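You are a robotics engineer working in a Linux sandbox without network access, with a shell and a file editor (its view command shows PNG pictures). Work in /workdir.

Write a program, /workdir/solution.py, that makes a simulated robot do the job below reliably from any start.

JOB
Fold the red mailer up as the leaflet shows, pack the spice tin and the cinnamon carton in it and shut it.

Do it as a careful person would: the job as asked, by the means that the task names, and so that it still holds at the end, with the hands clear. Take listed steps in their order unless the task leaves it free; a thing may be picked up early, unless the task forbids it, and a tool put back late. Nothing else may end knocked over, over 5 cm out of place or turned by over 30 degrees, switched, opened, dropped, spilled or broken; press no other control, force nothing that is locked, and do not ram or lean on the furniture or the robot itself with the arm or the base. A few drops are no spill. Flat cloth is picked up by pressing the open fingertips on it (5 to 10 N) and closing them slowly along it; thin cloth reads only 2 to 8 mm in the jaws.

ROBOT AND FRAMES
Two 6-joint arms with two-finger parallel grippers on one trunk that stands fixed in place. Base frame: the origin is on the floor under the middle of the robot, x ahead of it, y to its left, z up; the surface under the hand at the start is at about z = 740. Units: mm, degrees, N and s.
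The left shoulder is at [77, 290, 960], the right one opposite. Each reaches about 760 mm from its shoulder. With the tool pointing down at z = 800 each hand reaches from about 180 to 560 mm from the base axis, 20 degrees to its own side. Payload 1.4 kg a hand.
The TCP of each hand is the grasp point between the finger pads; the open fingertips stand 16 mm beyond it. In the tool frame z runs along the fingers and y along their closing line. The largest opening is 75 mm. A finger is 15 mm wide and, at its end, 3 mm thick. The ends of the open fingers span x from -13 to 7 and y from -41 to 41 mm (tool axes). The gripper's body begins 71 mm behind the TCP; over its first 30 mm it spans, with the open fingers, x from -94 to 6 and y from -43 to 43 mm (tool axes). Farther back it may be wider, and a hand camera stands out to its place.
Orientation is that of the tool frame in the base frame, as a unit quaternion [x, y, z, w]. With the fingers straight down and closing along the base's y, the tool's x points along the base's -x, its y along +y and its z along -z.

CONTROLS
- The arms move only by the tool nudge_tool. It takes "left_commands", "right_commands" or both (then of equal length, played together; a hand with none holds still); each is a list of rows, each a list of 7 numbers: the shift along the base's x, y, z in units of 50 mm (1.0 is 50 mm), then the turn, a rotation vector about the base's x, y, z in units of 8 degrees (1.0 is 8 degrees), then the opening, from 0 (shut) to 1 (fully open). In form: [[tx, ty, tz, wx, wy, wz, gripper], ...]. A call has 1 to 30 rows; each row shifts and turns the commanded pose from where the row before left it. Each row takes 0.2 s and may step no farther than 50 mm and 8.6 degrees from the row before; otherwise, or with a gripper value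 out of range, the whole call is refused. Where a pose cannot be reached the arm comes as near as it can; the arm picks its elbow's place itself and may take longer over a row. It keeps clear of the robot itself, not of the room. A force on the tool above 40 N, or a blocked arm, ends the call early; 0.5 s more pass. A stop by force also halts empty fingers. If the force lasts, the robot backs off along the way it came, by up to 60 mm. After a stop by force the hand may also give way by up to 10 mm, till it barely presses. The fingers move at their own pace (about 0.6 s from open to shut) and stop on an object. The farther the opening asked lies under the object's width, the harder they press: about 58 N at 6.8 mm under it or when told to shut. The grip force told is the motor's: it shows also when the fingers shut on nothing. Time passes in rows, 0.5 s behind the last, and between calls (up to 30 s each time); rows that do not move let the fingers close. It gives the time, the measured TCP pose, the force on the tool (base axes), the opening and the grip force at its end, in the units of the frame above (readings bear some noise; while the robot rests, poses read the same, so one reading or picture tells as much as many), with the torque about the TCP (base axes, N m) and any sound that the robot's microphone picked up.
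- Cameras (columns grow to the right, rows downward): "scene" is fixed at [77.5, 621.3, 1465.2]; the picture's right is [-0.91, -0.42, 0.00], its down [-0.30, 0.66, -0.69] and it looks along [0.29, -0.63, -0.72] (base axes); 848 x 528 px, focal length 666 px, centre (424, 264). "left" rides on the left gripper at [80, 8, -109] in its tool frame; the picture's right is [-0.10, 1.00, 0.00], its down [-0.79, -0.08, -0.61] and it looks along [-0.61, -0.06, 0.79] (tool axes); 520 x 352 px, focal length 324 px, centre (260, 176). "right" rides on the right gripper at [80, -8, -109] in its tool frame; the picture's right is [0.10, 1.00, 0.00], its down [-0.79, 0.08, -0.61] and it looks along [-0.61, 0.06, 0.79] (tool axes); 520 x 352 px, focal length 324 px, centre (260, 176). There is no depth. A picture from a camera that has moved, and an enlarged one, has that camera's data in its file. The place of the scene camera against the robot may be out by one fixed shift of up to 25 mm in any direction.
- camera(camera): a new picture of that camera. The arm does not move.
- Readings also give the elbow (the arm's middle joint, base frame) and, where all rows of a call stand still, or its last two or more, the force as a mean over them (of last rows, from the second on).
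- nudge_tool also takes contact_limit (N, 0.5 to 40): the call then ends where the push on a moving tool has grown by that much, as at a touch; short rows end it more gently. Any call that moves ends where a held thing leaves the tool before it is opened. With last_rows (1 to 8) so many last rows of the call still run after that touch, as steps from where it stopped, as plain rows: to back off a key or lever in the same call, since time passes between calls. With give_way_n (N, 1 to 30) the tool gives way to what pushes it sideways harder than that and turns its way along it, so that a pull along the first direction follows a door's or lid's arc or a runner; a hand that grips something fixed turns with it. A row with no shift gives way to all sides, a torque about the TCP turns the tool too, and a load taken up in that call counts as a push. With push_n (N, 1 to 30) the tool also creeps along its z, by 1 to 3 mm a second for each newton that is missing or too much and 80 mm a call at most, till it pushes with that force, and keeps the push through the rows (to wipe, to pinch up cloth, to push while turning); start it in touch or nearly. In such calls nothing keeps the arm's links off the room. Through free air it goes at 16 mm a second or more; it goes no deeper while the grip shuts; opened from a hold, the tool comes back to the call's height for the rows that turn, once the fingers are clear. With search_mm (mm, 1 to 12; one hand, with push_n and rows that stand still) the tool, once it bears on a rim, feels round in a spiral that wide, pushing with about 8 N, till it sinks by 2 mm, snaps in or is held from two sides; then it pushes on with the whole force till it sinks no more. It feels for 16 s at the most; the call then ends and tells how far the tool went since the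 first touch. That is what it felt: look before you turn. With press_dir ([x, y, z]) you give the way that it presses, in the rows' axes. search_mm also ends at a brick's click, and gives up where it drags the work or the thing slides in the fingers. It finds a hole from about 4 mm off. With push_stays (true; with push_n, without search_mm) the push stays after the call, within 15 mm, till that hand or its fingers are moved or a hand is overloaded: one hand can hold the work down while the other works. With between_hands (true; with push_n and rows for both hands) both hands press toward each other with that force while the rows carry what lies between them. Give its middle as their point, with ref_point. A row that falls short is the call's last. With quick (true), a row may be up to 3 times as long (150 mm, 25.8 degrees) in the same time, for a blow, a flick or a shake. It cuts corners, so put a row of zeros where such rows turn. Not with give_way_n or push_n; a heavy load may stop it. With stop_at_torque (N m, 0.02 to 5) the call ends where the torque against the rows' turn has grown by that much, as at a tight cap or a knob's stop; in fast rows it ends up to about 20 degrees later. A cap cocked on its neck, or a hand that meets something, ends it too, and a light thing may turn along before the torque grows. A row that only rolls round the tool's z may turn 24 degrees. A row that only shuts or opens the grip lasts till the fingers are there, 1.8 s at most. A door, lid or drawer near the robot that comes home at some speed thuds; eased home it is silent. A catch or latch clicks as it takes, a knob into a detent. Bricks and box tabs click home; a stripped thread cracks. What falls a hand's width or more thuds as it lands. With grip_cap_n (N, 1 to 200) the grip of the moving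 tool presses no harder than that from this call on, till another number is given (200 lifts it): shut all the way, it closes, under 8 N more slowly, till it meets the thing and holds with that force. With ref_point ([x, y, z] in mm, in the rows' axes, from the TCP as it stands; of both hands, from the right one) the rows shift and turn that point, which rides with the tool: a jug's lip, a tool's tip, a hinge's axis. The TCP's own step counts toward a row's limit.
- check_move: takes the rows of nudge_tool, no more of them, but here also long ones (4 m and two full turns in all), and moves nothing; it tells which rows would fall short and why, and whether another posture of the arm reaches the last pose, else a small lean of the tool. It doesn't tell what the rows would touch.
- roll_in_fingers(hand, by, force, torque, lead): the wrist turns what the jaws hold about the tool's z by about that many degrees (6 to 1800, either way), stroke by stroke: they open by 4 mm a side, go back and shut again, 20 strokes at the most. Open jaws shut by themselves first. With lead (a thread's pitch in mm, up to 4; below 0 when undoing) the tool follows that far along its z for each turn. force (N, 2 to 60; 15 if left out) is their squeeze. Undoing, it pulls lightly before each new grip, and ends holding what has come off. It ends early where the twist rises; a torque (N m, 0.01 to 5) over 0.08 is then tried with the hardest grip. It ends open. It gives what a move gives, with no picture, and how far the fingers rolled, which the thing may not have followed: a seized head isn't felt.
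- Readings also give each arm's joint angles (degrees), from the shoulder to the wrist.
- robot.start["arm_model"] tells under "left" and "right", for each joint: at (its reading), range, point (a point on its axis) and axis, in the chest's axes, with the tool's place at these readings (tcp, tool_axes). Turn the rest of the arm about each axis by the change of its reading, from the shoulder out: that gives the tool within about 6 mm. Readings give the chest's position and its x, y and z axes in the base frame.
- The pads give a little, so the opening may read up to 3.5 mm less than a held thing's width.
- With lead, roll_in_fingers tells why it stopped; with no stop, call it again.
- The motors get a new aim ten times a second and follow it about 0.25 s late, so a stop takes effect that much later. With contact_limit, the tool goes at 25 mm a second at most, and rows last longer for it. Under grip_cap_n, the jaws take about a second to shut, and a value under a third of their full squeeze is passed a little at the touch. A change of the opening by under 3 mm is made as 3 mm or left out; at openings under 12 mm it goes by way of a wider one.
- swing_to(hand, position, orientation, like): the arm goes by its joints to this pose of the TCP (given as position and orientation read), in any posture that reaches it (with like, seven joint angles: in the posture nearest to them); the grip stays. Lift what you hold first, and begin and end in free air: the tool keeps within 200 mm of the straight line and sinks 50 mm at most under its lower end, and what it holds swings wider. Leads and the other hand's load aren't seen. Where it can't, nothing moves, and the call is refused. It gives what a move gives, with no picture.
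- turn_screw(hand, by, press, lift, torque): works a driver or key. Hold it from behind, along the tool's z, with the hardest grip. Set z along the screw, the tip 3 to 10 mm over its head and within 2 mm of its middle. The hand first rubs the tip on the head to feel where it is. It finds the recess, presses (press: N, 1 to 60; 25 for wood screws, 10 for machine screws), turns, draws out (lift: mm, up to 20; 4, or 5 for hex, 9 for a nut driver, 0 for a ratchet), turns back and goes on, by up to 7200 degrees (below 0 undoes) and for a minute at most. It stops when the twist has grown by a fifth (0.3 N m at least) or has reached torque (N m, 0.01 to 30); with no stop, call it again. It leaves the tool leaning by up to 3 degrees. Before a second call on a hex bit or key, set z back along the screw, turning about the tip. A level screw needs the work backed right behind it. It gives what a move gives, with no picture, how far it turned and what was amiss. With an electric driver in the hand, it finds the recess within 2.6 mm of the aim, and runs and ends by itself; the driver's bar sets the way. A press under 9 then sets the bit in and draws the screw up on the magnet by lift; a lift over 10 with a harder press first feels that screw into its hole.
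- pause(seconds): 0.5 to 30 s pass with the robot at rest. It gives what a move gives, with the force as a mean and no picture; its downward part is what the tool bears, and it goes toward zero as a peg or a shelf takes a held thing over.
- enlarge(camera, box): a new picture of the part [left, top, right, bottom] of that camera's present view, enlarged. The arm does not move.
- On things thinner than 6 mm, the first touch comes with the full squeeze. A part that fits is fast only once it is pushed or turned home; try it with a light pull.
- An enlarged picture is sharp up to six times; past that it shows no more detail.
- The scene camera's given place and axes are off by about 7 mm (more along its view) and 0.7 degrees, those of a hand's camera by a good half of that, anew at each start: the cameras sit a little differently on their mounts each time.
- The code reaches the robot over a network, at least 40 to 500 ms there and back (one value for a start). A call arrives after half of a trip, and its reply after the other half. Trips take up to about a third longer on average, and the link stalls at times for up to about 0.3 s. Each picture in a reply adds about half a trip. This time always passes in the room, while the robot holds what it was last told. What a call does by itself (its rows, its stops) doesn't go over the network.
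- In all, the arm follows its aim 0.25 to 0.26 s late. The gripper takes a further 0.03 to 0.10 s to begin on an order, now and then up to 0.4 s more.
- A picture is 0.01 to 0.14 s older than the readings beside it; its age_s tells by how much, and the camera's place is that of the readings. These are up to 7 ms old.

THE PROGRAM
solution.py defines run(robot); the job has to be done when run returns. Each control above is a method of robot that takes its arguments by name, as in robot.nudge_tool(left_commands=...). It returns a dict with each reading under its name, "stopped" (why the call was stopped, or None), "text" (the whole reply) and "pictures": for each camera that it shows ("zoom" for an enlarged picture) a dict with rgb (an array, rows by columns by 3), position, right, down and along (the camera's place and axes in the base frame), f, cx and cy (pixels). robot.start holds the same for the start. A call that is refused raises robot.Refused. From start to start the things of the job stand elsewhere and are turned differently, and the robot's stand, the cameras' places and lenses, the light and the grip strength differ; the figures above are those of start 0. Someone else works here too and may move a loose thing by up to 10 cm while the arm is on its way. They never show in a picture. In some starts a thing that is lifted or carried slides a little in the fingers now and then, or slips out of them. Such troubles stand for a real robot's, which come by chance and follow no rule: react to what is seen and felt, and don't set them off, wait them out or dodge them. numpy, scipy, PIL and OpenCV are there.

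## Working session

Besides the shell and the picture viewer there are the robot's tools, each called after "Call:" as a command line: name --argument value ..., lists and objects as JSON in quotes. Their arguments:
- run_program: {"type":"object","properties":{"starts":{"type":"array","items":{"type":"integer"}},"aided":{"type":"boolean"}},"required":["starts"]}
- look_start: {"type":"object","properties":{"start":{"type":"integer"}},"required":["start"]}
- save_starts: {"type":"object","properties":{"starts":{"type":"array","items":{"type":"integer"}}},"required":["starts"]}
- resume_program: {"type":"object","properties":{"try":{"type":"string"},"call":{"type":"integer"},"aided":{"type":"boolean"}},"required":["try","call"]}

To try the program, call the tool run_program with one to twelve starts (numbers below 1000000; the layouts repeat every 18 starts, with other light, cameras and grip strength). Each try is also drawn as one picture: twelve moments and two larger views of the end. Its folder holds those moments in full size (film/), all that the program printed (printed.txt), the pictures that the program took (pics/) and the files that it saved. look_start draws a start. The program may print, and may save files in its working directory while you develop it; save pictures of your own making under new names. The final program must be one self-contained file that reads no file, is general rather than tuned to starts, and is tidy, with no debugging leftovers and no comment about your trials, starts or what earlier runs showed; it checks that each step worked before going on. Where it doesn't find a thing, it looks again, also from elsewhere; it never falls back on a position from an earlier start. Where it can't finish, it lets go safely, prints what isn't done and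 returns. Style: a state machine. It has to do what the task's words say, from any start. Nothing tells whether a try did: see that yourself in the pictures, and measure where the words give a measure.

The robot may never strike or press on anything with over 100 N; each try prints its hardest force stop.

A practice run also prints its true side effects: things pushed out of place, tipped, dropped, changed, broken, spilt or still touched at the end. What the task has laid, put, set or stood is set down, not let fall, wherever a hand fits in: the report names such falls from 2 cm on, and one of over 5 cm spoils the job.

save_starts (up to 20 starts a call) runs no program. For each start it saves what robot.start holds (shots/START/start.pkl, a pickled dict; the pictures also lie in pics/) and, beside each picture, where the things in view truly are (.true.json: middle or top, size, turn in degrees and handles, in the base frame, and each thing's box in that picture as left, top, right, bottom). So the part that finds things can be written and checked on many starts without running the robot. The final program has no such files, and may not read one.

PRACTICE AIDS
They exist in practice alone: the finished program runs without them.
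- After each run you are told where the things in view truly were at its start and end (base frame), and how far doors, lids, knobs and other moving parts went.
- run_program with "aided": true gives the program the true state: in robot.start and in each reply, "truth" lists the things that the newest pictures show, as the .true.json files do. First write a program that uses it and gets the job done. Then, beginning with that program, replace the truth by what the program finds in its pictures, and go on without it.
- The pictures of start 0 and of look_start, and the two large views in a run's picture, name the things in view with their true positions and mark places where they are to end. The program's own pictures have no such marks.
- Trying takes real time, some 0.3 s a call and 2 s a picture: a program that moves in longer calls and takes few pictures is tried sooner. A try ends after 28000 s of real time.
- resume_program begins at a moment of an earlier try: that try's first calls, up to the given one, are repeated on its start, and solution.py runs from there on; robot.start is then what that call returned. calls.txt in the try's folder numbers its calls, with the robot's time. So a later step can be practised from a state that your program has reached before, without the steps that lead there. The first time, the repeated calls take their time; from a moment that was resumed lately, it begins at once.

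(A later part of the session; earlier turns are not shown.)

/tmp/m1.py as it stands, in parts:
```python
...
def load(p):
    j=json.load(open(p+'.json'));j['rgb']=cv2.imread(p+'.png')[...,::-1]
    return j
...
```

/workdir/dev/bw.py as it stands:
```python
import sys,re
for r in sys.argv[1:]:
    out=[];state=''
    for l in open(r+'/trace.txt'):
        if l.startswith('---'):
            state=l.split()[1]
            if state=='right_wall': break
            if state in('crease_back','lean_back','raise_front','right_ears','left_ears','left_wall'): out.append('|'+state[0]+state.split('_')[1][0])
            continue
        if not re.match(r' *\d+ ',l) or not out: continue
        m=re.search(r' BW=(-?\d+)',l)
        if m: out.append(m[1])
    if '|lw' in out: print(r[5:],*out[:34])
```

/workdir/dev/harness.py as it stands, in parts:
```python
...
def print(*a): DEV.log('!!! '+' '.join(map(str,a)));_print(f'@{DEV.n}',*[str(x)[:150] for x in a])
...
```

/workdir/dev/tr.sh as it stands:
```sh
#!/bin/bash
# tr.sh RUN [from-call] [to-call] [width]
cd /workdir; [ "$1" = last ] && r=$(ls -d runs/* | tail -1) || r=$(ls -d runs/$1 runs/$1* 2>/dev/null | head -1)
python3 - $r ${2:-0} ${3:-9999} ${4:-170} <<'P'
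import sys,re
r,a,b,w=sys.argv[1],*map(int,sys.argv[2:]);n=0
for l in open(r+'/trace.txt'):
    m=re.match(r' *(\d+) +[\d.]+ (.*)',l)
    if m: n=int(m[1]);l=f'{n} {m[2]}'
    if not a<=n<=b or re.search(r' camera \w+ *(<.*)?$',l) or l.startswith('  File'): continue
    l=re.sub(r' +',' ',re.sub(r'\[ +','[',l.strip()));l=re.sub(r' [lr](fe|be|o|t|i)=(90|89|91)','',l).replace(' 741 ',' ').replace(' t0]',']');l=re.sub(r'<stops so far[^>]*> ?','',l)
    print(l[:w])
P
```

```bash
cd /workdir; dev/tr.sh 087_start77 49 90 210; python3 dev/bw.py runs/087_*
```

```text
fit r52 [307.2 71.6 -16.6] rw=11
--- raise_back @49
50 raise_back l:[-27 54 5] lag[2 -2 0] F[1 0 16] w0 r:[193 -134 46] lag[-1 0 -1] F[1 0 2] w75 [308 68 -16]
51 raise_back r:[193 -85 32] lag[-1 5 4] F[-3 -4 0] w75 [309 69 -15] BW=2 RLW=23
52 raise_back r:[173 -74 81] lag[-5 11 15] F[4 1 -5] w75 [310 69 742 -15] BW=17 lid=8 RLW=36
53 raise_back r:[46 -71 151] lag[-13 8 7] F[4 -1 0] w75 [310 69 -15] BW=85 RLW=25
54 raise_back r:[160 -147 107] lag[0 -1 1] F[3 2 -3] w75 [310 69 -15] BW=38 lid=1 RLW=17
55 raise_back l:[-23 51 64] lag[-1 1 0] F[4 0 -2] w0 r:[89 -191 148] lag[1 1 2] F[2 0 -1] w75 [310 69 -15]
56 look_over l:[-1 216 158] lag[1 -1 2] F[-2 -1 0] w0 r:[2 -214 161] lag[-2 -1 -1] F[0 -1 -1] w0 [310 69 -15]
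fit l134 [310.5 69.6 -14.7] b=38 rw=17
fit r119 [307.7 71.4 -15.5] b=38 rw=17
--- centre @58
59 hover l:[-10 131 151] lag[0 -1 -1] F[5 1 0] w0 r:[-8 -130 150] lag[-2 0 0] F[0 -4 -2] w0 [310 69 -15]
60 drag l:[-1 127 5] lag[2 1 -1] F[2 0 10] w0 r:[-2 -128 4] lag[2 1 0] F[-1 1 11] w0 [310 69 -15]
61 drag l:[82 75 6] lag[5 -4 -1] F[-4 2 7] w0 r:[147 -174 1] lag[8 3 2] F[-5 0 7] w0 [392 3 -3] BW=34
62 drag l:[88 73 92] lag[-3 -1 3] F[0 1 -2] w0 r:[154 -170 94] lag[1 0 0] F[-1 1 -2] w0 [393 3 742 -3]
63 look_over l:[1 214 158] lag[-1 1 2] F[-3 1 -2] w0 r:[0 -215 161] lag[0 0 -1] F[2 1 -1] w0 [393 3 742 -3]
fit l135 [392.8 3.9 -3.9] b=34 rw=17
fit r124 [390.3 2.8 -4.4] b=34 rw=17
--- centre @65
66 hover l:[-7 130 153] lag[-3 0 -3] F[1 0 3] w0 r:[-10 -131 147] lag[0 1 3] F[1 1 -1] w0 [393 3 742 -3]
67 drag l:[0 128 5] lag[0 0 -1] F[2 0 11] w0 r:[-1 -127 1] lag[1 0 2] F[0 1 10] w0 [393 3 -3]
68 drag l:[0 118 5] lag[1 -7 -1] F[-2 5 7] w0 r:[22 -135 1] lag[12 5 0] F[-6 -2 8] w0 [401 -5 1]
69 drag l:[2 113 95] lag[-1 -2 0] F[-1 0 -3] w0 r:[34 -128 87] lag[-1 -2 4] F[2 1 -2] w0 [402 -5 742 1]
70 look_over l:[-3 215 161] lag[3 0 -1] F[0 -1 -3] w0 r:[3 -212 157] lag[-3 -3 3] F[3 2 1] w0 [402 -5 742 1]
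trued right [2.1 2.7 -2. ] [0.1 0. -0.1]
fit r121 [399.2 -5.7 -0.2] b=34 rw=17
fit l147 [399.3 -5.5 -0.3] b=34 rw=17
--- centre @72
--- bend_back @72
73 swing_lid l:[-35 57 8] lag[4 0 -3] F[-1 4 28] w74 r:[163 -176 33] lag[2 1 -3] F[-8 1 2] w0 [406 -10 742 2]
74 swing_lid l:[-26 52 12] lag[-4 5 -7] F[-4 6 28] w74 r:[53 -69 111] lag[-36 11 -6] F[12 -4 2] w0 [415 -1 754 10 t13] BW=99 FW=13 LBE=-2 LFE=2 LOW=2 lid=-11 RLW=22 ROW=2 TF=-4
75 pause [415 -1 754 9 t12]
76 leave_lid l:[-32 55 7] lag[2 2 -3] F[-1 5 27] w74 r:[139 -186 86] lag[1 1 -2] F[-8 2 1] w0 [416 -2 742 9] BW=49 FW=0
77 leave_lid l:[-30 54 66] lag[0 3 -1] F[0 0 -3] w75 r:[56 -210 132] lag[4 0 -2] F[3 0 0] w0 [416 -2 9] LOW=1
78 look_over l:[2 214 160] lag[-2 1 0] F[-3 1 -1] w0 r:[-1 -217 160] lag[1 2 0] F[4 1 1] w0 [416 -2 9] lid=1
fit l128 [414.3 -2.4 7.6] b=49 rw=23
fit r94 [412.7 -1.9 7.5] b=49 rw=23
--- crease_back @80
!!! Could not crease the back wall: the right hand cannot reach [588. -169. 806.]
--- crease_back @80
81 let_go l:[19 210 161] lag[-2 1 -1] F[-3 2 -1] w14 [416 -2 9]
82 let_go l:[19 214 251] lag[-2 1 -1] F[-5 2 -3] w14 [416 -2 9]
83 let_go r:[-45 -217 160] lag[1 1 0] F[3 0 1] w14 [416 -2 9]
84 let_go r:[-46 -223 253] lag[2 2 -3] F[-5 0 -4] w14 [416 -2 9] TF=-1
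85 overview l:[-54 150 244] lag[-2 0 0] F[5 -3 1] w75 r:[-94 -129 245] lag[2 2 -1] F[3 0 1] w75 [416 -2 9]
fit l139 [413.8 -2.1 7.4] b=48 lbe=2 rw=23
fit r149 [414.2 -2. 7.4] b=48 rw=22
fit s231 [414.1 -2.6 7.4] b=48 lbe=-2 rw=23
--- crease_back @88
!!! Could not crease the back wall: the right hand cannot reach [590. -169. 804.]
--- crease_back @88
89 let_go l:[-55 151 244] lag[0 0 0] F[1 0 0] w75 [416 -2 9]
90 let_go r:[-98 -130 245] lag[2 2 0] F[3 1 0] w75 [416 -2 9]
087_start73 |cb 137 140 146 138 85 |cb 141 148 150 147 89 |lb 76 |rf |re 73 |le 61 66 |lw 89 88
087_start74 |cb 137 141 145 137 84 |cb 140 146 142 86 |cb 140 146 142 86 |cb 141 146 140 86 |lb 84 74 |rf |re 60 63 |le 61 65 |lw 86 85
087_start75 |cb 138 144 146 142 86 |cb 141 148 150 146 |lb 76 |rf |re 67 |le 64 66 |le |lw 90 88 86 88
087_start78 |cb 137 140 144 135 84 |cb 139 144 140 84 |cb 139 144 140 85 |cb 140 145 141 85 |lb 82 75 |rf |re 55 62 |le 60 63 |lw 85 84
087_start83 |cb 137 142 145 139 85 |lb 75 |rf |re 62 |le 57 63 |lw 85 84 82 84 88
087_start84 |cb 137 140 144 136 84 |cb 140 145 142 85 |cb 141 145 142 85 |cb 140 145 142 85 |lb 74 |rf |re 61 |le 63 60 63 |lw 86 84 85
087_start86 |cb 137 141 146 135 82 |cb 141 147 144 |lb 86 74 |rf |re 62 64 |le 62 64 |lw 87 84 86 87
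087_start87 |cb 137 142 146 138 86 |cb 141 148 150 145 89 |lb 74 |rf 76 |re 72 |le 62 66 |lw 90 86 88
```

```bash
cd /workdir; for s in 73 74 75 78 83 84 86 87; do echo "== $s"; dev/tr.sh 087_start$s 0 9999 230 | awk '/--- bend_back/{p=1} /--- lean_back/{p=0} p' | grep -v -e look_over -e 'fit r' -e ' hover' -e 'pause' | head -14 | sed -e 's/ w[0-9]*//g'; done
```

```text
== 73
--- bend_back @83
84 swing_lid l:[-37 57 6] lag[7 0 -1] F[0 2 26] r:[165 -176 30] lag[0 1 -2] F[3 -1 -2] [405 -6 742 -2]
85 swing_lid l:[-31 56 9] lag[0 1 -4] F[-4 5 27] r:[49 -72 105] lag[-32 14 0] F[11 -6 3] <the left forearm leant:> [409 -2 750 2 t8] BW=99 FW=9 LBE=-2 LOW=2 lid=-10 RLW=26
87 leave_lid l:[-36 57 5] lag[6 0 0] F[0 3 27] r:[140 -186 86] lag[0 1 -2] F[-2 1 2] [409 -2 742 1] BW=49 FW=0 LOW=1
88 leave_lid l:[-31 55 66] lag[1 1 -1] F[1 0 -3] r:[59 -211 130] lag[1 1 0] F[4 0 -1] [409 -2 1]
fit l112 [406.9 1.8 2.7] b=48 l=3 rbe=3 rw=31
--- crease_back @91
92 swing_lid l:[-13 186 1] lag[5 -2 5] F[1 0 18] r:[153 -174 60] lag[1 -1 -3] F[-10 2 2] [408 -2 742 1] lid=1
93 swing_lid l:[-11 186 1] lag[3 -2 4] F[-2 2 17] r:[-16 -55 62] lag[11 -3 2] F[-3 0 6] [399 -4 742 -2] BW=137 LLW=-5 lid=8 RBE=-2 RLW=21
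94 crease_back l:[-11 188 1] lag[3 -3 4] F[-3 0 17] r:[22 -73 20] lag[-11 1 8] F[7 1 16] [399 -4 -2] BW=140 LBE=-7 lid=1 RBE=-7
96 crease_back l:[-13 186 1] lag[5 -1 5] F[2 1 18] r:[26 -74 26] lag[-8 2 8] F[0 3 2] [398 -4 742 -2] BW=138 LBE=-10 RBE=-10
97 leave_lid l:[-13 186 0] lag[5 -1 5] F[3 3 19] r:[86 -186 52] lag[-1 1 -3] F[-5 2 1] [398 -4 742 -2] BW=85 LBE=-8 RBE=-6
98 leave_lid l:[-7 183 67] lag[-1 2 -2] F[0 0 -3] r:[61 -210 132] lag[-1 0 -2] F[1 -1 0] [398 -4 742 -2]
fit l105 [395.1 -0.8 -0.6] b=81 l=6 rbe=-4 rw=24
== 74
--- bend_back @96
97 swing_lid l:[165 177 30] lag[0 -2 -1] F[-7 0 2] r:[-32 -58 7] lag[2 1 -3] F[-2 -4 28] [406 3 1]
98 swing_lid l:[57 69 113] lag[-40 -11 -9] F[13 7 3] r:[-24 -54 13] lag[-6 -3 -8] F[-4 -4 27] <the right forearm lean:> [415 -5 756 -7 t14] BW=96 FW=14 LLW=23 LOW=2 lid=-11 RBE=-2 RFE=2 ROW=2
100 leave_lid l:[141 189 84] lag[-1 -4 0] F[-6 -2 1] r:[-29 -57 8] lag[-1 0 -3] F[-2 -4 26] [415 -4 742 -6] BW=47 FW=0 ROW=1
101 leave_lid l:[58 212 129] lag[2 -2 1] F[2 -1 0] r:[-33 -57 67] lag[2 0 -2] F[0 0 -1] [415 -4 -6] LOW=1
fit l109 [412.2 -4.7 -5.2] b=47 lw=24
--- crease_back @104
105 swing_lid l:[158 177 61] lag[-3 -2 -7] F[-13 -2 1] r:[-13 -189 3] lag[5 4 2] F[-4 0 21] [415 -4 742 -6] lid=1
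106 swing_lid l:[-17 56 63] lag[13 2 0] F[0 1 6] r:[-11 -188 4] lag[3 3 1] F[-4 -3 20] [412 -4 -5] BW=137 LBE=-2 LLW=18 lid=9 RLW=-3
107 crease_back l:[24 76 17] lag[-14 -4 11] F[9 -1 16] r:[-11 -189 4] lag[3 4 1] F[-4 -1 20] [412 -4 -5] BW=141 LBE=-7 lid=1 RBE=-7
109 crease_back l:[26 79 27] lag[-8 -7 7] F[-2 -1 5] r:[-12 -187 3] lag[4 3 2] F[0 -3 21] [410 -3 -5] BW=137 LBE=-9 RBE=-9
110 leave_lid l:[85 187 52] lag[0 -2 -2] F[-5 -3 1] r:[-12 -187 3] lag[4 3 2] F[-1 -3 22] [410 -3 -5] BW=84 LBE=-5
111 leave_lid l:[58 211 128] lag[2 -1 2] F[3 1 -1] r:[-8 -185 67] lag[0 0 -2] F[0 -1 -1] [410 -3 742 -5]
fit l124 [407.9 -3.3 -3.7] b=85 lbe=-4 lw=24 rbe=-5
== 75
--- bend_back @155
156 swing_lid l:[166 176 30] lag[-1 -1 0] F[-9 -2 1] r:[-34 -61 6] lag[3 4 -1] F[0 -4 27] [407 9 0]
157 swing_lid l:[47 66 110] lag[-31 -8 -5] F[10 5 3] r:[-28 -58 10] lag[-3 1 -5] F[-2 -5 26] <the right forearm lean:> [411 6 749 -3 t8] BW=102 FW=8 LLW=26 LOW=2 lid=-10 RBE=-2 RFE=2 ROW=2 TF=-5
159 leave_lid l:[141 187 85] lag[-1 -2 -2] F[-5 -2 0] r:[-33 -60 7] lag[2 3 -2] F[0 -6 26] [410 7 742 -2] BW=51 FW=0
160 leave_lid l:[59 207 132] lag[1 3 -2] F[2 1 0] r:[-34 -57 66] lag[4 1 -1] F[0 1 -2] [410 7 -2] ROW=1
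fit l127 [408. 0.5 -3.1] b=51 lbe=7 lw=26 rbe=3
--- crease_back @163
164 swing_lid l:[153 176 64] lag[0 -1 -4] F[-10 -2 2] r:[-13 -188 2] lag[5 3 3] F[2 -1 20] [410 7 742 -2] lid=1
165 swing_lid l:[-20 53 65] lag[15 5 -2] F[-3 0 6] r:[-12 -188 2] lag[4 3 3] F[-4 -1 18] [408 7 -2] BW=138 LBE=-3 LLW=20 LOW=0 lid=13 RBE=-3 RLW=-6
166 crease_back l:[17 71 28] lag[-6 1 0] F[7 0 20] r:[-11 -188 2] lag[3 3 3] F[-2 0 19] [408 7 -2] BW=144 LBE=-15 lid=2 RBE=-15
168 crease_back l:[23 71 34] lag[-4 1 0] F[-1 -1 5] r:[-14 -187 2] lag[6 2 3] F[1 -1 19] [408 7 742 -2] BW=142 LBE=-18 RBE=-19
169 leave_lid l:[85 186 53] lag[0 -1 -3] F[-8 -4 3] r:[-13 -187 2] lag[5 2 3] F[-1 -3 20] [408 7 742 -2] BW=86 LBE=-6 RBE=-10
170 leave_lid l:[59 212 130] lag[1 -2 0] F[2 1 -1] r:[-9 -184 67] lag[1 -1 -2] F[0 0 -1] [408 7 742 -2]
fit l138 [406.4 0.2 -2.7] b=86 lbe=-6 lw=24 rbe=-6
== 78
--- bend_back @95
96 swing_lid l:[-36 59 6] lag[5 -2 -1] F[-1 5 29] r:[165 -176 30] lag[0 1 -1] F[-7 2 2] [398 -2 742 -4]
97 swing_lid l:[-28 56 10] lag[-2 0 -5] F[-5 8 29] r:[53 -66 114] lag[-36 8 -9] F[9 -6 4] <the left forearm leant:> [407 5 754 3 t12] BW=96 FW=12 LBE=-2 LFE=2 LOW=2 lid=-8 RLW=24 ROW=2 TF=-2
99 leave_lid l:[-34 58 6] lag[3 -1 -1] F[0 4 28] r:[140 -186 86] lag[-1 1 -2] F[-5 2 0] [408 5 742 3] BW=47 FW=0
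100 leave_lid l:[-31 55 65] lag[1 1 0] F[-1 0 -3] r:[60 -210 130] lag[0 0 0] F[2 0 -1] [408 5 3] LOW=1
fit l112 [408.2 3.4 3.1] b=46 l=3 lbe=4 rbe=3 rw=27
--- crease_back @103
104 swing_lid l:[-11 187 2] lag[3 -2 3] F[0 0 20] r:[156 -175 54] lag[-1 0 -1] F[-11 2 1] [408 5 742 3] lid=1
105 swing_lid l:[-9 186 3] lag[1 -1 3] F[-1 1 17] r:[-18 -53 60] lag[13 -5 3] F[-2 -1 5] [404 3 742 2] BW=137 LLW=-4 lid=8 RBE=-2 ROW=0
106 crease_back l:[-9 187 2] lag[1 -2 3] F[-3 1 19] r:[24 -74 14] lag[-13 2 14] F[9 1 15] [404 3 2] BW=140 LBE=-7 lid=1 RBE=-7
108 crease_back l:[-12 186 2] lag[4 -1 4] F[3 2 19] r:[27 -76 24] lag[-9 4 10] F[-3 1 2] [403 3 742 1] BW=135 LBE=-7 RBE=-7
109 leave_lid l:[-11 186 2] lag[3 -1 3] F[2 2 20] r:[88 -185 51] lag[-2 0 -2] F[-5 3 1] [403 3 742 1] BW=84 RBE=-4
110 leave_lid l:[-8 184 67] lag[0 1 -1] F[2 0 -2] r:[60 -211 130] lag[0 1 0] F[1 0 0] [403 3 742 1]
fit l102 [402.2 0.9 1.2] b=80 l=7 rw=24
== 83
--- bend_back @82
83 swing_lid l:[169 176 29] lag[-3 -1 -2] F[-10 -1 3] r:[-34 -57 8] lag[3 1 -3] F[-1 -5 28] [406 14 -2]
84 swing_lid l:[48 63 112] lag[-31 -5 -7] F[12 4 3] r:[-27 -53 12] lag[-4 -4 -8] F[-4 -7 29] <the right forearm lean:> [412 10 751 -7 t9] BW=102 FW=10 LLW=26 LOW=2 lid=-9 ROW=2 TF=-6
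86 leave_lid l:[141 186 85] lag[-1 -1 -2] F[1 -1 0] r:[-31 -55 8] lag[1 -1 -3] F[-1 -7 30] [412 11 742 -6] BW=50 FW=0
87 leave_lid l:[61 210 130] lag[-1 0 0] F[4 1 0] r:[-30 -55 66] lag[-1 -1 -1] F[-1 -1 -2] [412 10 -6] ROW=1
fit l107 [408.5 11.2 -5.1] b=49 l=4 lbe=3 lw=26 rbe=4
--- crease_back @90
91 swing_lid l:[154 174 58] lag[0 1 0] F[-12 -2 1] r:[-8 -186 6] lag[0 1 0] F[-5 -1 23] [412 11 742 -6] lid=1
92 swing_lid l:[-18 55 62] lag[14 3 2] F[0 0 6] r:[-7 -185 6] lag[-1 0 -1] F[-3 -2 21] [411 11 -5] BW=137 LBE=-2 LOW=-0 lid=10 RBE=-2
93 crease_back l:[18 71 19] lag[-7 1 9] F[7 -1 19] r:[-7 -186 6] lag[-1 1 0] F[-3 -3 23] [411 11 -5] BW=142 LBE=-10 lid=1 RBE=-10
95 crease_back l:[24 74 28] lag[-6 -2 7] F[-2 -2 3] r:[-8 -185 6] lag[0 0 0] F[-2 -2 23] [410 11 742 -5] BW=139 LBE=-12 RBE=-12
96 leave_lid l:[86 185 50] lag[-1 0 0] F[-5 -3 2] r:[-8 -185 6] lag[0 0 0] F[-1 -3 22] [410 11 742 -5] BW=85 LBE=-5 RBE=-9
97 leave_lid l:[60 210 131] lag[0 0 -1] F[3 1 0] r:[-7 -185 67] lag[-1 0 -2] F[-1 -1 -1] [410 11 742 -5]
fit l143 [408.4 13.6 -4.1] b=86 lbe=-5 lw=21 rbe=-8
== 84
--- bend_back @77
78 swing_lid l:[168 174 24] lag[-2 1 2] F[-8 -2 1] r:[-36 -59 4] lag[6 2 0] F[-1 -4 29] [414 6 1]
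79 swing_lid l:[53 65 111] lag[-36 -7 -6] F[12 3 2] r:[-28 -54 10] lag[-2 -2 -5] F[-4 -6 28] <the right forearm lean:> [421 0 755 -6 t13] BW=96 FW=14 LLW=19 LOW=2 lid=-10 RBE=-2 RFE=2 ROW=2
81 leave_lid l:[140 185 82] lag[-1 0 1] F[-8 -2 1] r:[-34 -56 6] lag[4 -1 -1] F[1 -5 25] <the right forearm lean:> [421 1 742 -5] BW=48 FW=0 LOW=1
82 leave_lid l:[62 209 128] lag[-2 1 2] F[4 1 0] r:[-32 -56 65] lag[2 -1 0] F[-2 -2 -2] [421 1 -5] ROW=1
fit l103 [413.8 -0.1 -4.3] b=48 lw=20 rbe=4
--- crease_back @85
86 swing_lid l:[155 174 52] lag[-1 1 3] F[-11 -3 1] r:[-12 -187 1] lag[4 2 4] F[-1 -2 22] [421 1 742 -5]
87 swing_lid l:[-16 51 61] lag[11 7 3] F[4 1 5] r:[-10 -187 2] lag[2 2 3] F[-4 -2 19] [415 2 -3] BW=137 LBE=-2 lid=8 RLW=-2
88 crease_back l:[22 71 17] lag[-11 1 11] F[9 -2 16] r:[-10 -188 2] lag[2 3 4] F[-4 -1 19] [415 2 -3] BW=140 LBE=-7 lid=1 RBE=-7
90 crease_back l:[26 74 26] lag[-8 -2 8] F[-3 -1 4] r:[-12 -186 1] lag[4 1 4] F[-1 -2 21] [414 2 742 -3] BW=136 LBE=-7 RBE=-7
91 leave_lid l:[86 184 49] lag[-1 1 1] F[-8 -4 3] r:[-12 -186 1] lag[4 1 4] F[-1 -2 20] [414 2 742 -3] BW=84 LBE=-4
92 leave_lid l:[59 210 127] lag[1 0 3] F[3 1 0] r:[-7 -185 64] lag[-1 0 1] F[2 -1 -2] [414 2 742 -3]
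fit l124 [406.3 0.4 -2. ] b=84 lbe=-2 lw=24 rbe=-2
== 86
--- bend_back @73
74 swing_lid l:[-35 57 6] lag[5 -1 -1] F[-1 3 27] r:[165 -175 29] lag[0 0 -1] F[-6 1 3] [408 -9 742 -3]
75 swing_lid l:[-28 55 12] lag[-3 2 -7] F[-4 4 26] r:[53 -71 107] lag[-37 13 -3] F[6 -8 2] [415 -4 755 2 t11] BW=105 FW=11 LBE=-4 LFE=2 LOW=3 lid=-45 RLW=47
77 leave_lid l:[-33 56 7] lag[2 0 -3] F[0 6 27] r:[140 -183 86] lag[0 -2 -2] F[-3 1 0] [416 -3 742 2] BW=51 FW=0 LBE=-1 LOW=1 RLW=25
78 leave_lid l:[-32 55 67] lag[2 2 -2] F[3 -1 -3] r:[57 -208 134] lag[3 -2 -4] F[3 -1 0] [416 -3 2]
fit l95 [405.6 -2.5 1.8] b=35 l=2 lbe=8 rbe=9 rw=36
--- centre @81
--- bend_back @81
82 swing_lid l:[-35 58 8] lag[4 -1 -3] F[0 3 26] r:[167 -174 32] lag[-3 -1 2] F[-11 2 3] [418 -7 742 3] BW=49
83 swing_lid l:[-28 55 11] lag[-2 1 -6] F[-3 5 26] r:[37 -64 102] lag[-20 6 3] F[11 -5 0] [424 -1 749 7 t8] BW=117 FW=8 lid=-31 RLW=27
85 leave_lid l:[-33 57 9] lag[2 -1 -4] F[0 3 25] r:[142 -184 86] lag[-2 -1 -2] F[1 0 1] [424 -1 742 7] BW=60 FW=0
86 leave_lid l:[-32 55 67] lag[2 2 -2] F[0 0 -2] r:[57 -208 128] lag[3 -2 2] F[3 0 -1] [424 -1 7]
fit l96 [413.5 -1.1 6.2] b=46 lbe=8 rbe=9 rw=36
--- crease_back @89
== 87
--- bend_back @82
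83 swing_lid l:[-34 61 6] lag[3 -4 -1] F[-2 4 27] r:[165 -175 30] lag[0 0 -1] F[-9 2 2] [406 -2 742 -2]
84 swing_lid l:[-25 56 11] lag[-5 1 -7] F[-3 5 28] r:[56 -72 109] lag[-40 14 -4] F[12 -7 3] [415 5 757 6 t15] BW=96 FW=15 LBE=-2 LFE=2 LOW=2 lid=-12 RLW=21 ROW=2
86 leave_lid l:[-31 59 6] lag[1 -2 -2] F[0 5 26] r:[139 -186 85] lag[0 1 -2] F[-4 1 1] [417 5 742 5 t1] BW=47 FW=1
87 leave_lid l:[-31 57 64] lag[1 -1 0] F[0 1 -3] r:[60 -210 129] lag[0 0 1] F[5 0 -1] [417 5 5] LOW=1
fit l126 [415.3 1.2 5. ] b=45 rw=23
--- crease_back @90
91 swing_lid l:[-10 188 3] lag[2 -3 3] F[0 1 21] r:[157 -174 49] lag[0 -1 1] F[-10 3 0] [417 5 742 5] lid=0
92 swing_lid l:[-9 187 3] lag[1 -2 2] F[-5 3 19] r:[-18 -54 62] lag[13 -4 1] F[-1 -1 6] [411 3 742 4] BW=137 LLW=-5 lid=9 RBE=-2 ROW=0
93 crease_back l:[-9 188 3] lag[1 -3 2] F[-5 2 19] r:[20 -72 21] lag[-9 0 7] F[6 3 17] [411 3 4] BW=142 LBE=-9 lid=2 RBE=-9
95 crease_back l:[-11 187 2] lag[3 -2 3] F[3 2 21] r:[25 -73 29] lag[-6 1 5] F[-3 1 2] [411 3 742 4] BW=138 LBE=-12 RBE=-12
96 leave_lid l:[-11 187 2] lag[3 -2 3] F[3 5 21] r:[85 -186 50] lag[0 1 -1] F[-8 3 2] [411 3 742 4] BW=86 LBE=-10 RBE=-6
97 leave_lid l:[-7 186 65] lag[-1 -1 0] F[-1 0 -3] r:[57 -211 127] lag[3 1 3] F[2 -1 -1] [411 3 742 4]
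fit l93 [408.5 -1.5 2.9] b=82 l=7 lbe=-5 rbe=-4 rw=24
```

```bash
cd /workdir; sed -n '/def crease_back/,/def lean_back/p' /tmp/src_083/e_job.py; for s in 55 57 58 62; do echo "== $s"; dev/tr.sh 083_start$s 0 9999 230 | awk '/--- crease_back/{p=1} /--- lean_back/{p=0} p' | grep -v -e look_over -e 'fit r' -e ' hover' -e 'pause' | head -7| sed -e 's/ w[0-9]*//g'; done
```

```text
    def crease_back(self):
        """A fingertip bends the back wall far over the floor: the side walls only roll over its ears once it has lost its spring."""
        if not self.is_at(self.bench, 25, 8):
            return "centre"
        rig, hand, holder = self.rig, self.worker, OTHER[self.worker]
        first = self.angle("back") - 18

        def behind(angle, v=58, radius=None, lean=54):
            radius = radius or np.interp(angle, (30, 70, 100, 135), (110, 125, 125, 90))
            return tip_at((HALF_DEPTH + radius * cos(angle), v, radius * sin(angle)), flat_hand(lean, np.interp(angle, (first, 135), (15, 0))))

        rig.run(self.go(hand, tip_at((50, 190, 140), flat_hand(30, 15)), behind(first, 175), grip=SHUT),
                self.press(holder, standing(-8, 188, edge_hand(38)), 22, grip=OPEN))
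        path = rig.path(hand)
        for angle in np.linspace(first, 135, 7):
            newtons = np.interp(angle, (20, 60, 135), (1, 3.5, 6))
            path.to(self.at(hand, behind(angle)), step=24, push=self.towards(hand, newtons * vec(-sin(angle), 0, cos(angle)) - 1.5 * Y))
        path.to(self.at(hand, behind(133, 72, 50, 56)), step=10, push=down(5)).stay(0.4)
        self.braced(path.to(self.at(hand, behind(146, 72, 53, 56)), push=self.towards(hand, 21 * vec(-0.15, 0, -1))))
        rig.wait(6)
        way_out = [behind(angle, 78, 50, 62) for angle in (115, 92, 66)] + [behind(62, 185, 56, 62)]
        self.braced(self.go(hand, behind(140, 72, 53, 56), push=down(6)).to(*[self.at(hand, T) for T in way_out], step=20))
        rig.run(self.rise(holder, 60), self.go(hand, tip_at((60, 210, 130), flat_hand(40, 15))))
        self.look_over(shift=12, back=(85, 0, 100), lid=(5, -8, 32), **{hand + " wing": (25, 0, 60)},
                       **{side + " back ear": (-8, -40, 8) for side in HANDS})
        return None if self.angle("back") > np.interp(self.visits["crease_back"], (1, 2, 5), (100, 85, 75)) else "crease_back"

    def lean_back(self):
== 55
--- crease_back @83
84 crease_back l:[-12 187 0] lag[4 -2 6] F[-1 0 20] r:[165 -174 28] lag[1 -1 0] F[-8 1 2] [404 -2 742 -2]
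85 crease_back l:[-11 185 0] lag[3 -1 5] F[0 2 18] r:[19 -85 0] lag[-4 13 30] F[6 -3 12] [373 -2 742 -12] BW=85 RBE=5 RLW=22
87 crease_back l:[-13 184 0] lag[5 0 5] F[0 1 20] r:[88 -185 50] lag[-3 0 -1] F[1 0 1] [372 -2 742 -12] RBE=1
88 crease_back l:[-8 184 65] lag[0 1 0] F[-1 0 -2] r:[61 -210 129] lag[-1 0 1] F[1 -1 -1] [372 -2 742 -12]
fit 0.78/131 [365.9 0.7 -11. ] b=58 lbe=8 rbe=4 rw=24
fit 0.73/120 [368.1 1.4 -10.6] b=58 lbe=8 rbe=4 rw=23
== 57
--- crease_back @67
68 crease_back l:[165 173 27] lag[0 2 0] F[-9 -2 1] r:[-11 -187 0] lag[3 2 5] F[0 1 20] [402 8 742 0]
69 crease_back l:[24 85 -2] lag[-9 -13 31] F[5 1 11] r:[-11 -186 0] lag[3 1 5] F[-5 0 18] [374 9 742 8] BW=88 LBE=4
71 crease_back l:[86 184 51] lag[-1 1 -1] F[-4 -2 2] r:[-13 -184 0] lag[5 -1 5] F[-1 -1 18] [370 9 9] LBE=1 RLW=-4
72 crease_back l:[61 209 128] lag[-1 1 2] F[3 0 -1] r:[-8 -183 65] lag[0 -1 0] F[0 0 -2] [370 9 9]
fit 0.87/121 [370.6 2.2 8.6] b=61 l=2 lbe=2 lw=24 rbe=8
fit 0.81/136 [371. 3.1 8.8] b=60 l=3 lbe=2 lw=24 rbe=8
== 58
--- crease_back @64
65 crease_back l:[167 178 25] lag[0 -3 0] F[-10 -2 2] r:[-11 -186 2] lag[3 1 4] F[1 0 18] [414 2 742 2]
66 crease_back l:[23 88 -1] lag[-8 -16 31] F[7 1 12] r:[-11 -184 2] lag[3 -1 3] F[0 -1 18] [385 5 742 11] BW=88 LBE=4 LLW=21
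68 crease_back l:[88 186 51] lag[-3 -1 -2] F[1 0 1] r:[-13 -184 1] lag[5 -1 4] F[3 -3 19] [384 5 742 11] LBE=1
69 crease_back l:[61 212 131] lag[-1 -2 -1] F[2 0 0] r:[-8 -184 65] lag[0 0 0] F[1 -1 -3] [384 5 11]
fit 0.87/100 [387.6 1.7 10.9] b=61 lbe=2 lw=22
fit 0.78/138 [387.8 3.3 11. ] b=61 lbe=2 lw=22
== 62
--- crease_back @79
80 crease_back l:[165 175 27] lag[0 0 2] F[-9 -2 3] r:[-11 -186 1] lag[3 1 4] F[1 -1 20] [402 -2 742 2]
81 crease_back l:[21 87 -2] lag[-6 -15 32] F[6 3 14] r:[-10 -186 2] lag[2 1 4] F[-2 -1 19] [373 1 742 11] BW=87 LBE=4 LLW=20
83 crease_back l:[85 185 46] lag[0 0 4] F[-6 -3 3] r:[-12 -185 2] lag[4 1 4] F[1 -1 18] [371 1 742 11] LBE=1
84 crease_back l:[56 208 125] lag[4 2 5] F[0 1 -1] r:[-7 -185 67] lag[-1 0 -1] F[1 0 -2] [371 1 742 11]
fit 0.82/112 [367.5 -0.3 10.8] b=58 l=3 lw=22 rbe=8
fit 0.85/146 [368.5 1.1 11. ] b=59 l=2 lw=21 rbe=8
```

```bash
cd /workdir; cat dev/hand.py | head -60; sed -n 1,177p src/a_geometry.py | sed -n '60,177p'
```

```text
from scipy.spatial import cKDTree
FSEC=[(16,-5,6,2.5),(0,-18,6,4.5),(-14,-29,6,7),(-36,-48,6,14),(-46,-62,6,18),(-54,-92,6,23),(-71,-92,6,23)]
def boxpts(x,y,z): return np.array([[a,b,c] for a in x for b in y for c in z],float)
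def cyl(c,r,z,n=10): return np.array([[c[0]+r*np.cos(t),c[1]+r*np.sin(t),k] for t in np.arange(n)*2*np.pi/n for k in z])
def hand_parts(h,w):
    P=[]
    for sg in(1,-1):
        for a,b in zip(FSEC,FSEC[1:]): P.append(np.vstack([boxpts(s[1:3],[sg*w/2,sg*(w/2+s[3])],[s[0]]) for s in(a,b)]))
    cy=8*SIGN[h];L=np.linspace
    return P+[boxpts(L(-94,6,5),L(-43,43,4),[-71,-101]),cyl([-44,0],30,L(-101,-195,5)),boxpts([70,98],[cy-12,cy+12],[-103,-131]),boxpts(L(-20,80,5),[cy-7,cy+7],[-114,-126])]
_S=np.array([[np.cos(a)*np.cos(b),np.sin(a)*np.cos(b),np.sin(b)] for a in np.arange(8)*np.pi/4 for b in(-.9,0,.9)])
def arm_parts(h,T):
    pts=arm_posture(h,T)[1];L=np.linspace
    n=arm_posture(h,T)[2][4]*SIGN[h];n=n*np.sign(np.cross(pts[4]-pts[3],np.cross(n,pts[4]-pts[3]))@(pts[3]-pts[2]))
    return [np.vstack([pts[4]+n*f+30*_S for f in(20,40,58)])]+[np.vstack([a+(b-a)*f+r*_S for f in L(0,1,n)]) for a,b,r,n in((pts[4],pts[3],38,3),(pts[3],pts[2],36,7))]
def hand_points(h,T,w):
    p=np.vstack(hand_parts(h,w));a=np.vstack(arm_parts(h,T))
    return np.vstack([apply(T,p),a]),np.r_[p[:,2]<-30,np.ones(len(a),bool)]
def box_dist(p,c,half):
    d=abs(p-c)-half;return np.linalg.norm(np.maximum(d,0),axis=1)+np.minimum(d.max(1),0)


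def twist(six):
    return pose(six[:3], rot(six[3:], 1.0))


def frame(z, x):
    z = unit(z)
    x = unit(x - z * np.dot(x, z))
    return np.column_stack([x, np.cross(z, x), z])


def blend(a, b, share):
    return pose(a[:3, 3] + share * (b[:3, 3] - a[:3, 3]), rot(turn_between(a, b), share) @ a[:3, :3])


DOWN = frame(-Z, -X)

# ---------------------------------------------------------------- the arms

JOINT_LOW = vec(-148, -88, 2, -88, 2, -118)
JOINT_HIGH = vec(173, 118, 175, 88, 178, 118)
UPPER_ARM, FOREARM, WRIST_LINK = 264.0, 252.24, 73.9


def arm_posture(hand, T):
    """For a tool pose: the room left to the nearest limit, and a point on and the axis of each joint."""
    mirror = vec(1, SIGN[hand], 1)
    x, z = T[:3, 0] * mirror, T[:3, 2] * mirror
    base = vec(60, 300, 960)
    wrist = T[:3, 3] * mirror - 166.5 * z - 44 * x
    out = unit((wrist - base) * vec(1, 1, 0))
    across = vec(-out[1], out[0], 0)
    link = unit(z - (z @ across) * across)
    normal = np.cross(link, across)
    shoulder, fore_end = base + 20 * out, wrist - WRIST_LINK * link
    r, h = (fore_end - shoulder) @ out, (fore_end - shoulder)[2]
    bend = np.arccos(np.clip((r * r + h * h - UPPER_ARM ** 2 - FOREARM ** 2) / (2 * UPPER_ARM * FOREARM), -1, 1))
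    lift = np.arctan2(r, h) - np.arctan2(FOREARM * np.sin(bend), UPPER_ARM + FOREARM * np.cos(bend))
    elbow = shoulder + UPPER_ARM * (np.sin(lift) * out + np.cos(lift) * Z)
    pitch = np.arctan2(link @ out, link[2]) % (2 * np.pi)
    bend += np.radians(13.76)
    angles = np.degrees([-np.arctan2(out[1], out[0]), lift, bend, pitch - lift - bend,
                         np.arccos(-z @ across), np.arctan2(np.cross(normal, x) @ z, -normal @ x)])
    spare = min((angles - JOINT_LOW).min(), (JOINT_HIGH - angles).min(), (505 - np.hypot(r, h)) / 2)
    points = np.array([base, shoulder, elbow, fore_end, wrist, wrist]) * mirror
    axes = np.array([-Z, across, across, across, normal, -z]) * mirror * SIGN[hand]
    return spare, points, axes, angles


HULL = np.array([(x, side * y, z) for side in (1, -1)
                 for x, y, z in ((110, 20, -103), (110, 20, -131), (-94, 43, -54), (-94, 43, -101),
                                 (6, 43, -71), (-74, 25, -195), (-14, 25, -195))])
TRUNK_FRONT, TRUNK_TOP = 158.0, 884.0


def room(hand, T):
    """How far a tool pose keeps from the arm's limits (degrees) and from the trunk's plate (2 mm to a degree)."""
    hull = apply(T, HULL)
    return min(arm_posture(hand, T)[0], np.maximum(hull[:, 0] - TRUNK_FRONT, hull[:, 2] - TRUNK_TOP).min() / 2)


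# ---------------------------------------------------------------- the mailer
# Its frame lies on the table under the middle of the floor: u toward the lid, v to the left.

CARD = 2.8
HALF_DEPTH, HALF_WIDTH, HEIGHT, LID = 59.0, 98.3, 65.0, 114.5


def mirrored(half):
    return half + [(u, -v) for u, v in half[::-1] if v]


def blank_panels():
    """name: (parent, a point of its crease, its direction away from the crease, its outline), all when flat."""
    panels = {
        "floor": (None, (0, 0), (0, 0), mirrored([(59, 98.3), (-59, 98.3)])),
        "front": ("floor", (-59, 0), (-1, 0), mirrored([(-59, 95.5), (-124, 95.5), (-124, 10), (-117, 7), (-114, 0)])),
        "back": ("floor", (59, 0), (1, 0), mirrored([(124, 95.5), (59, 95.5)])),
        "lid": ("back", (124, 0), (1, 0), mirrored([(238.5, 87.8), (124, 87.8)])),
        "tuck": ("lid", (238.5, 0), (1, 0),
                 mirrored([(296.5, 59), (294.7, 68.2), (289.5, 76), (281.7, 81.2), (272.5, 83), (238.5, 83)])),
    }
    ear = [(121.3, 95), (119.3, 125.5), (106, 150.2), (65.3, 150.2), (62, 146.7), (62, 95)]
    wing = [(231.3, 87), (211.8, 143.3), (174.5, 143.3), (160, 134.5), (148.7, 124.8), (138.5, 114.5),
            (131, 105), (127.5, 96), (127.5, 87)]
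    for side, s in SIGN.items():
        for name, parent, v, outline in (
                ("front ear", "front", 95, [(-u, v) for u, v in ear]),
                ("back ear", "back", 95, ear),
                ("wing", "lid", 87, wing),
                ("outer", "floor", 98.3, [(60.2, 98.3), (60.2, 163.4), (-60.2, 163.4), (-60.2, 98.3)]),
                ("top", side + " outer", 163.4, [(56, 163.4), (56, 170.2), (-56, 170.2), (-56, 163.4)]),
                ("inner", side + " top", 170.2, [(56, 170.2), (52.7, 233.3), (-52.7, 233.3), (-56, 170.2)])):
            panels[f"{side} {name}"] = (parent, (0, s * v), (0, s), [(a, s * b) for a, b in outline])
    return {name: (parent, vec(*crease, CARD / 2), vec(*away, 0), np.array(outline, float))
            for name, (parent, crease, away, outline) in panels.items()}


PANELS = blank_panels()
CREASES = [name for name in PANELS if name != "floor"]
CREASE_AXIS = {name: np.cross(PANELS[name][2], Z) for name in CREASES}


def panel_poses(angles):
    """Where each panel's flat coordinates lie in the mailer's frame when it is folded by these angles."""
    poses = {"floor": np.eye(4)}
    for name in CREASES:
        parent, crease = PANELS[name][:2]
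        poses[name] = poses[parent] @ about(crease, CREASE_AXIS[name], angles.get(name, 0.0))
    return poses


def slab(outline, low, high):
    return np.array([[(u, v, z) for u, v in outline] for z in (low, high)], float)


SLABS = {name: slab(panel[3], 0, CARD) for name, panel in PANELS.items()}
```

```bash
cd /workdir; cat dev/mock.py | head -120; cat dev/mk2.sh; grep -h "forearm lean" runs/087_start7[345]/trace.txt | head -3 | cut -c1-400; grep -h -o "forearm lean.\{0,200\}" runs/087_start73/*.txt | head
```

```text
"""mock.py start [start ...]: runs solution.py against an ideal kinematic robot and reports tight clearances"""
import sys,os,pickle,json,numpy as np,cv2
sys.dont_write_bytecode=True
G={'__name__':'sol'};exec(compile(open('/workdir/solution.py').read(),'/workdir/solution.py','exec'),G);globals().update({k:v for k,v in G.items() if not k.startswith('__') and k!='print'})
exec(open('/workdir/dev/hand.py').read());G['STIFFNESS']=G['STIFFNESS']*1e6
class Mock:
    class Refused(Exception): pass
    def __init__(s,n):
        s.start=pickle.load(open(f'/workdir/shots/{n}/start.pkl','rb'));s.start.pop('truth',None);s.r={k:v for k,v in s.start.items() if k!='pictures'}
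        tr={t['name']:t for c in('scene','left','right') for t in json.load(open(f'/workdir/shots/{n}/pics/000_{c}.true.json'))['things']}
        m=tr['red mailer'];s.B0=pose((*m['centre'][:2],740),rot(Z,m['yaw']+90));s.items={k:[pose(tr[k]['centre'],rot(Z,tr[k]['yaw'])),tr[k]['size']] for k in('spice tin','cinnamon carton')}
        s.T={h:pose(s.r[h+'_position'],Rotation.from_quat(s.r[h+'_orientation']).as_matrix()) for h in HANDS};s.w={h:75. for h in HANDS}
        s.M={h:inv(s.T[h])@View(h,s.start['pictures'][h]).told for h in HANDS};s.t=0;s.worst={};s.held={};s.pics=0
    def reply(s,**k):
        r=dict(time_s=s.t,stopped=None,heard='click',text='',pictures={})
        for h in HANDS: r.update({h+'_position':s.T[h][:3,3].tolist(),h+'_orientation':Rotation.from_matrix(s.T[h][:3,:3]).as_quat().tolist(),h+'_gripper_width':max(s.w[h],s.items[s.held[h][0]][1][1]-1 if h in s.held else 2.5),h+'_wrist_force':[0,0,0],h+'_ft_torque':[0,0,0],h+'_finger_force':0})
        return {**r,**k}
    def note(s,what,d):
        f=sys._getframe();names=[]
        while f: 
            if f.f_code.co_filename.endswith('solution.py'): names.append(f.f_code.co_name)
            f=f.f_back
        names=[n for n in names if n not in('f','call','run','send','braced','try_run','step','traced','work','carry')]
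        k=('/'.join(names[::-1]),what)
        if d<s.worst.get(k,(1e9,))[0]: s.worst[k]=(d,G['DEV'].n+1)
    def nudge_tool(s,**kw):
        n=max(len(kw.get(h+'_commands',[])) for h in HANDS);assert 1<=n<=30;g=G['DEV'].job.rig
        for i in range(n):
            for h in HANDS:
                if h+'_commands' in kw:
                    c=np.array(kw[h+'_commands'][i]);assert np.linalg.norm(c[:3])<=1 and np.linalg.norm(c[3:6])*8<=8.6 and 0<=c[6]<=1
                    w0=s.w[h];s.T[h]=pose(s.T[h][:3,3]+50*c[:3],rot(c[3:6],8)@s.T[h][:3,:3]);s.w[h]=75*c[6]
                    if s.w[h]>44 and h in s.held: T=s.items[s.held.pop(h)[0]][0];T[:3,:3]=rot(Z,np.degrees(np.arctan2(T[1,0],T[0,0])));T[2,3]=750+2.8*(abs(T[1,3])<100)
                    elif h not in s.held and s.w[h]<40 and w0>45:
                        for k,(T,sz) in s.items.items():
                            if np.linalg.norm(T[:3,3]-s.T[h][:3,3])<30: s.held[h]=(k,inv(s.T[h])@T)
                    if s.w[h]<5 and h not in s.held:
                        for k,(T,sz) in s.items.items():
                            if box_dist(apply(inv(T),apply(g.belief.true_tool(h,s.T[h]),TIP))[None],0,np.array(sz)/2)[0]<9: T[:2,3]+=50*c[:2]*(abs(c[2])<.1)
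                    if h in s.held: s.items[s.held[h][0]][0]=s.T[h]@s.held[h][1]
            P={h:hand_points(h,s.T[h],s.w[h]) for h in HANDS}
            for h in HANDS:
                if h+'_commands' not in kw: continue
                p,far=P[h];s.note(h+' reach',arm_posture(h,s.T[h])[0]*4)
                s.note(h+' table',p[far,2].min()-740)
                s.note(h+' plate',box_dist(p,vec(20,0,855),vec(130,445,22)).min())
                s.note(h+' leaflet',np.where(abs(p[:,1])<330,(np.vstack(np.concatenate(folded_slabs(s.B0,{}),1))[:,0].max()+15+np.minimum(p[:,2]-740,300)*.55-p[:,0])*.87,999).min())
                if g.belief.place.any() and g.belief.angles['back']>60:
                    Ps=panel_poses(g.belief.angles);d=1e9
                    for nm in('lid','tuck','left wing','right wing'):
                        q=apply(inv(g.belief.box@Ps[nm]),p);ol=PANELS[nm][3];q=q[(abs(q[:,2])<25)&(q[:,:2]>ol.min(0)-20).all(1)&(q[:,:2]<ol.max(0)+20).all(1)]
                        if len(q):
                            e=np.array([-cv2.pointPolygonTest(np.float32(ol),(float(a),float(b)),True) for a,b in q[:,:2]]);d=min(d,np.hypot(np.maximum(e,0),q[:,2]-1.4).min())
                    s.note(h+' lid',d)
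                for k,(T,sz) in s.items.items():
                    if h not in s.held: s.note(h+' '+k,box_dist(apply(inv(T),p[far]),0,np.array(sz)/2).min())
            s.note('hands',cKDTree(P['left'][0]).query(P['right'][0])[0].min())
        s.t+=.2*n+.7;return s.reply()
    def pause(s,seconds): s.t+=seconds+.2;return s.reply()
    def enlarge(s,camera,box): return s.reply()
    def camera(s,camera):
        s.t+=.4;s.pics+=1;p=dict(s.start['pictures'][camera]);b=G['DEV'].job.belief
        if camera!='scene':
            C=s.T[camera]@s.M[camera];p.update(position=C[:3,3],right=C[:3,0],down=C[:3,1],along=C[:3,2])
        v=View(camera,p);b.aim_view(v);im=np.zeros_like(p['rgb']);im[:]=(140,175,145)
        im[v.silhouette(folded_slabs(b.box if s.pics>5 else s.B0,b.angles))>0]=(150,45,42)
        for k,(T,sz) in s.items.items():
            if b.angles['lid']>15: continue
            for f,col in((1,(205,160,40) if 'tin' in k else(25,80,45)),(.75,(225,220,205))):
                im[v.silhouette([apply(T,[(a*sz[0]/2*f,c*sz[1]/2*f,z) for a in(-1,1) for c in(-1,1) for z in((-10,10) if f==1 else(10,))])])>0]=col
        p['rgb']=cv2.GaussianBlur(im,(0,0),.7);return s.reply(pictures={camera:p})
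_insp=Hands.inspect
def insp(self,hands=HANDS,shift=6,**e):
    for k,v in e.items(): self.belief.expect_angle(k.replace('_',' '),v[0],5)
    if 'lid' in e and e['lid'][0]==5: self.belief.expect_angle('lid',0,5)
    return _insp(self,hands,shift,**e)
Hands.inspect=insp
D=os.environ.get('MOCKDIR','/tmp/mock');os.makedirs(D,exist_ok=True);os.chdir(D);allw={}
for n in sys.argv[1:]:
    m=Mock(n);print('start',n,end=' ');G['run'](m);print(f'{m.t:.0f}s {G["DEV"].n} calls {m.pics} pics')
    for k,(d,c) in m.worst.items():
        if d<(12 if k[1]=='hands' else 10) and not(k[1].endswith(' lid') and k[0].startswith(('centre','crease','lean','left_wall','fold_tuck','left_wing','right_wing','lower','tuck','press'))): allw.setdefault(k,[]).append(f'{n}:{d:.0f}@{c}')
for k,v in allw.items(): print(*k,' '.join(v[:9]))
#!/bin/bash
# parallel mock on all (or given) starts
cd /workdir; S=(${@:-$(seq 0 17)}); h=$(( (${#S[@]}+1)/2 ))
OMP_NUM_THREADS=1 MOCKDIR=/tmp/mock python3 dev/mock.py ${S[@]:0:$h} > /tmp/m1.txt 2>&1 &
OMP_NUM_THREADS=1 MOCKDIR=/tmp/mock2 python3 dev/mock.py ${S[@]:$h} > /tmp/m2.txt 2>&1; wait
cat /tmp/m1.txt /tmp/m2.txt | python3 -c "
import sys,re,collections
d=collections.OrderedDict();ok=[]
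for l in sys.stdin:
    l=l.rstrip()
    m=re.match(r'start (\d+) (\d+)s',l)
    if m: ok.append(m[1]+':'+m[2]+'s');continue
    m=re.match(r'(\D+?) (\d+:-?\d+@.*)',l)
    if m: d.setdefault(m[1],[]).extend(m[2].split())
    elif not re.match(r'\d+s \d+ calls',l): print(l)
print(*ok)
for k,v in d.items(): print(k,*sorted(v,key=lambda x:float(x.split(':')[1].split('@')[0]))[:5],'(%d)'%len(v))
"
 85 171.2 swing_lid l:[-31  56   9] lag[ 0  1 -4] F[-4  5 27] w74 r:[ 49 -72 105] lag[-32  14   0] F[11 -6  3] w0 <the left forearm leant:> [409 -2 750 2 t8] BW=99 FW=9 LBE=-2 LOW=2 lid=-10 RLW=26
186 456.7 roll_wall l:[-22  95 110] lag[0 1 0] F[ 3 -1 -1] w36 <the left forearm leant:> [394 -6 742 -1 t0] 
207 508.2 roll_wall r:[-23 -95 111] lag[ 1 -1 -1] F[ 0  1 -3] w36 <the right forearm lean:> [395 -3 743 -1 t1] FW=89
forearm leant:> [409 -2 750 2 t8] BW=99 FW=9 LBE=-2 LOW=2 lid=-10 RLW=26
forearm leant:> [394 -6 742 -1 t0] 
forearm lean:> [395 -3 743 -1 t1] FW=89
```

```bash
cd /workdir; ls runs/087_start73 | grep -v fit_ | head -20; grep -n -i "forearm" runs/087_start73/calls.txt runs/087_start73/printed.txt | head -5 | cut -c1-500; grep -c "forearm lean" runs/083_*/trace.txt runs/087_*/trace.txt | tr '\n' ' '; python3 - <<'P'
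import pickle
d=pickle.load(open('/workdir/runs/087_start73/snaps.pkl','rb'))
k=sorted(d)[-1]
import numpy as np
s=pickle.loads(d[k])
for a,b in s['reading'].items():
    if 'lean' in a or 'reach' in a: print(repr(a),repr(b))
P
```

```text
calls.txt
film
film.png
pics
printed.txt
snaps.pkl
solution.py
trace.txt
runs/083_start55/trace.txt:2 runs/083_start56/trace.txt:0 runs/083_start57/trace.txt:3 runs/083_start58/trace.txt:0 runs/083_start62/trace.txt:1 runs/083_start63/trace.txt:7 runs/083_start64/trace.txt:0 runs/083_start67/trace.txt:2 runs/083_start70/trace.txt:0 runs/083_start71/trace.txt:0 runs/087_start72/trace.txt:0 runs/087_start73/trace.txt:3 runs/087_start74/trace.txt:4 runs/087_start75/trace.txt:2 runs/087_start77/trace.txt:0 runs/087_start78/trace.txt:1 runs/087_start79/trace.txt:0 runs/087_start83/trace.txt:3 runs/087_start84/trace.txt:3 runs/087_start86/trace.txt:0 runs/087_start87/trace.txt:1 runs/087_start89/trace.txt:0 'the left forearm leant on something, up to 4 N' ''
'left hand out of reach, approached as far as the arm can' "row 1 (row 1: the arm can't take that pose from this posture; short by 0.0 mm and 4.0 degrees)"
'the left forearm leant on something, up to 5 N' ''
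'the right forearm leant on something, up to 4 N' ''
```

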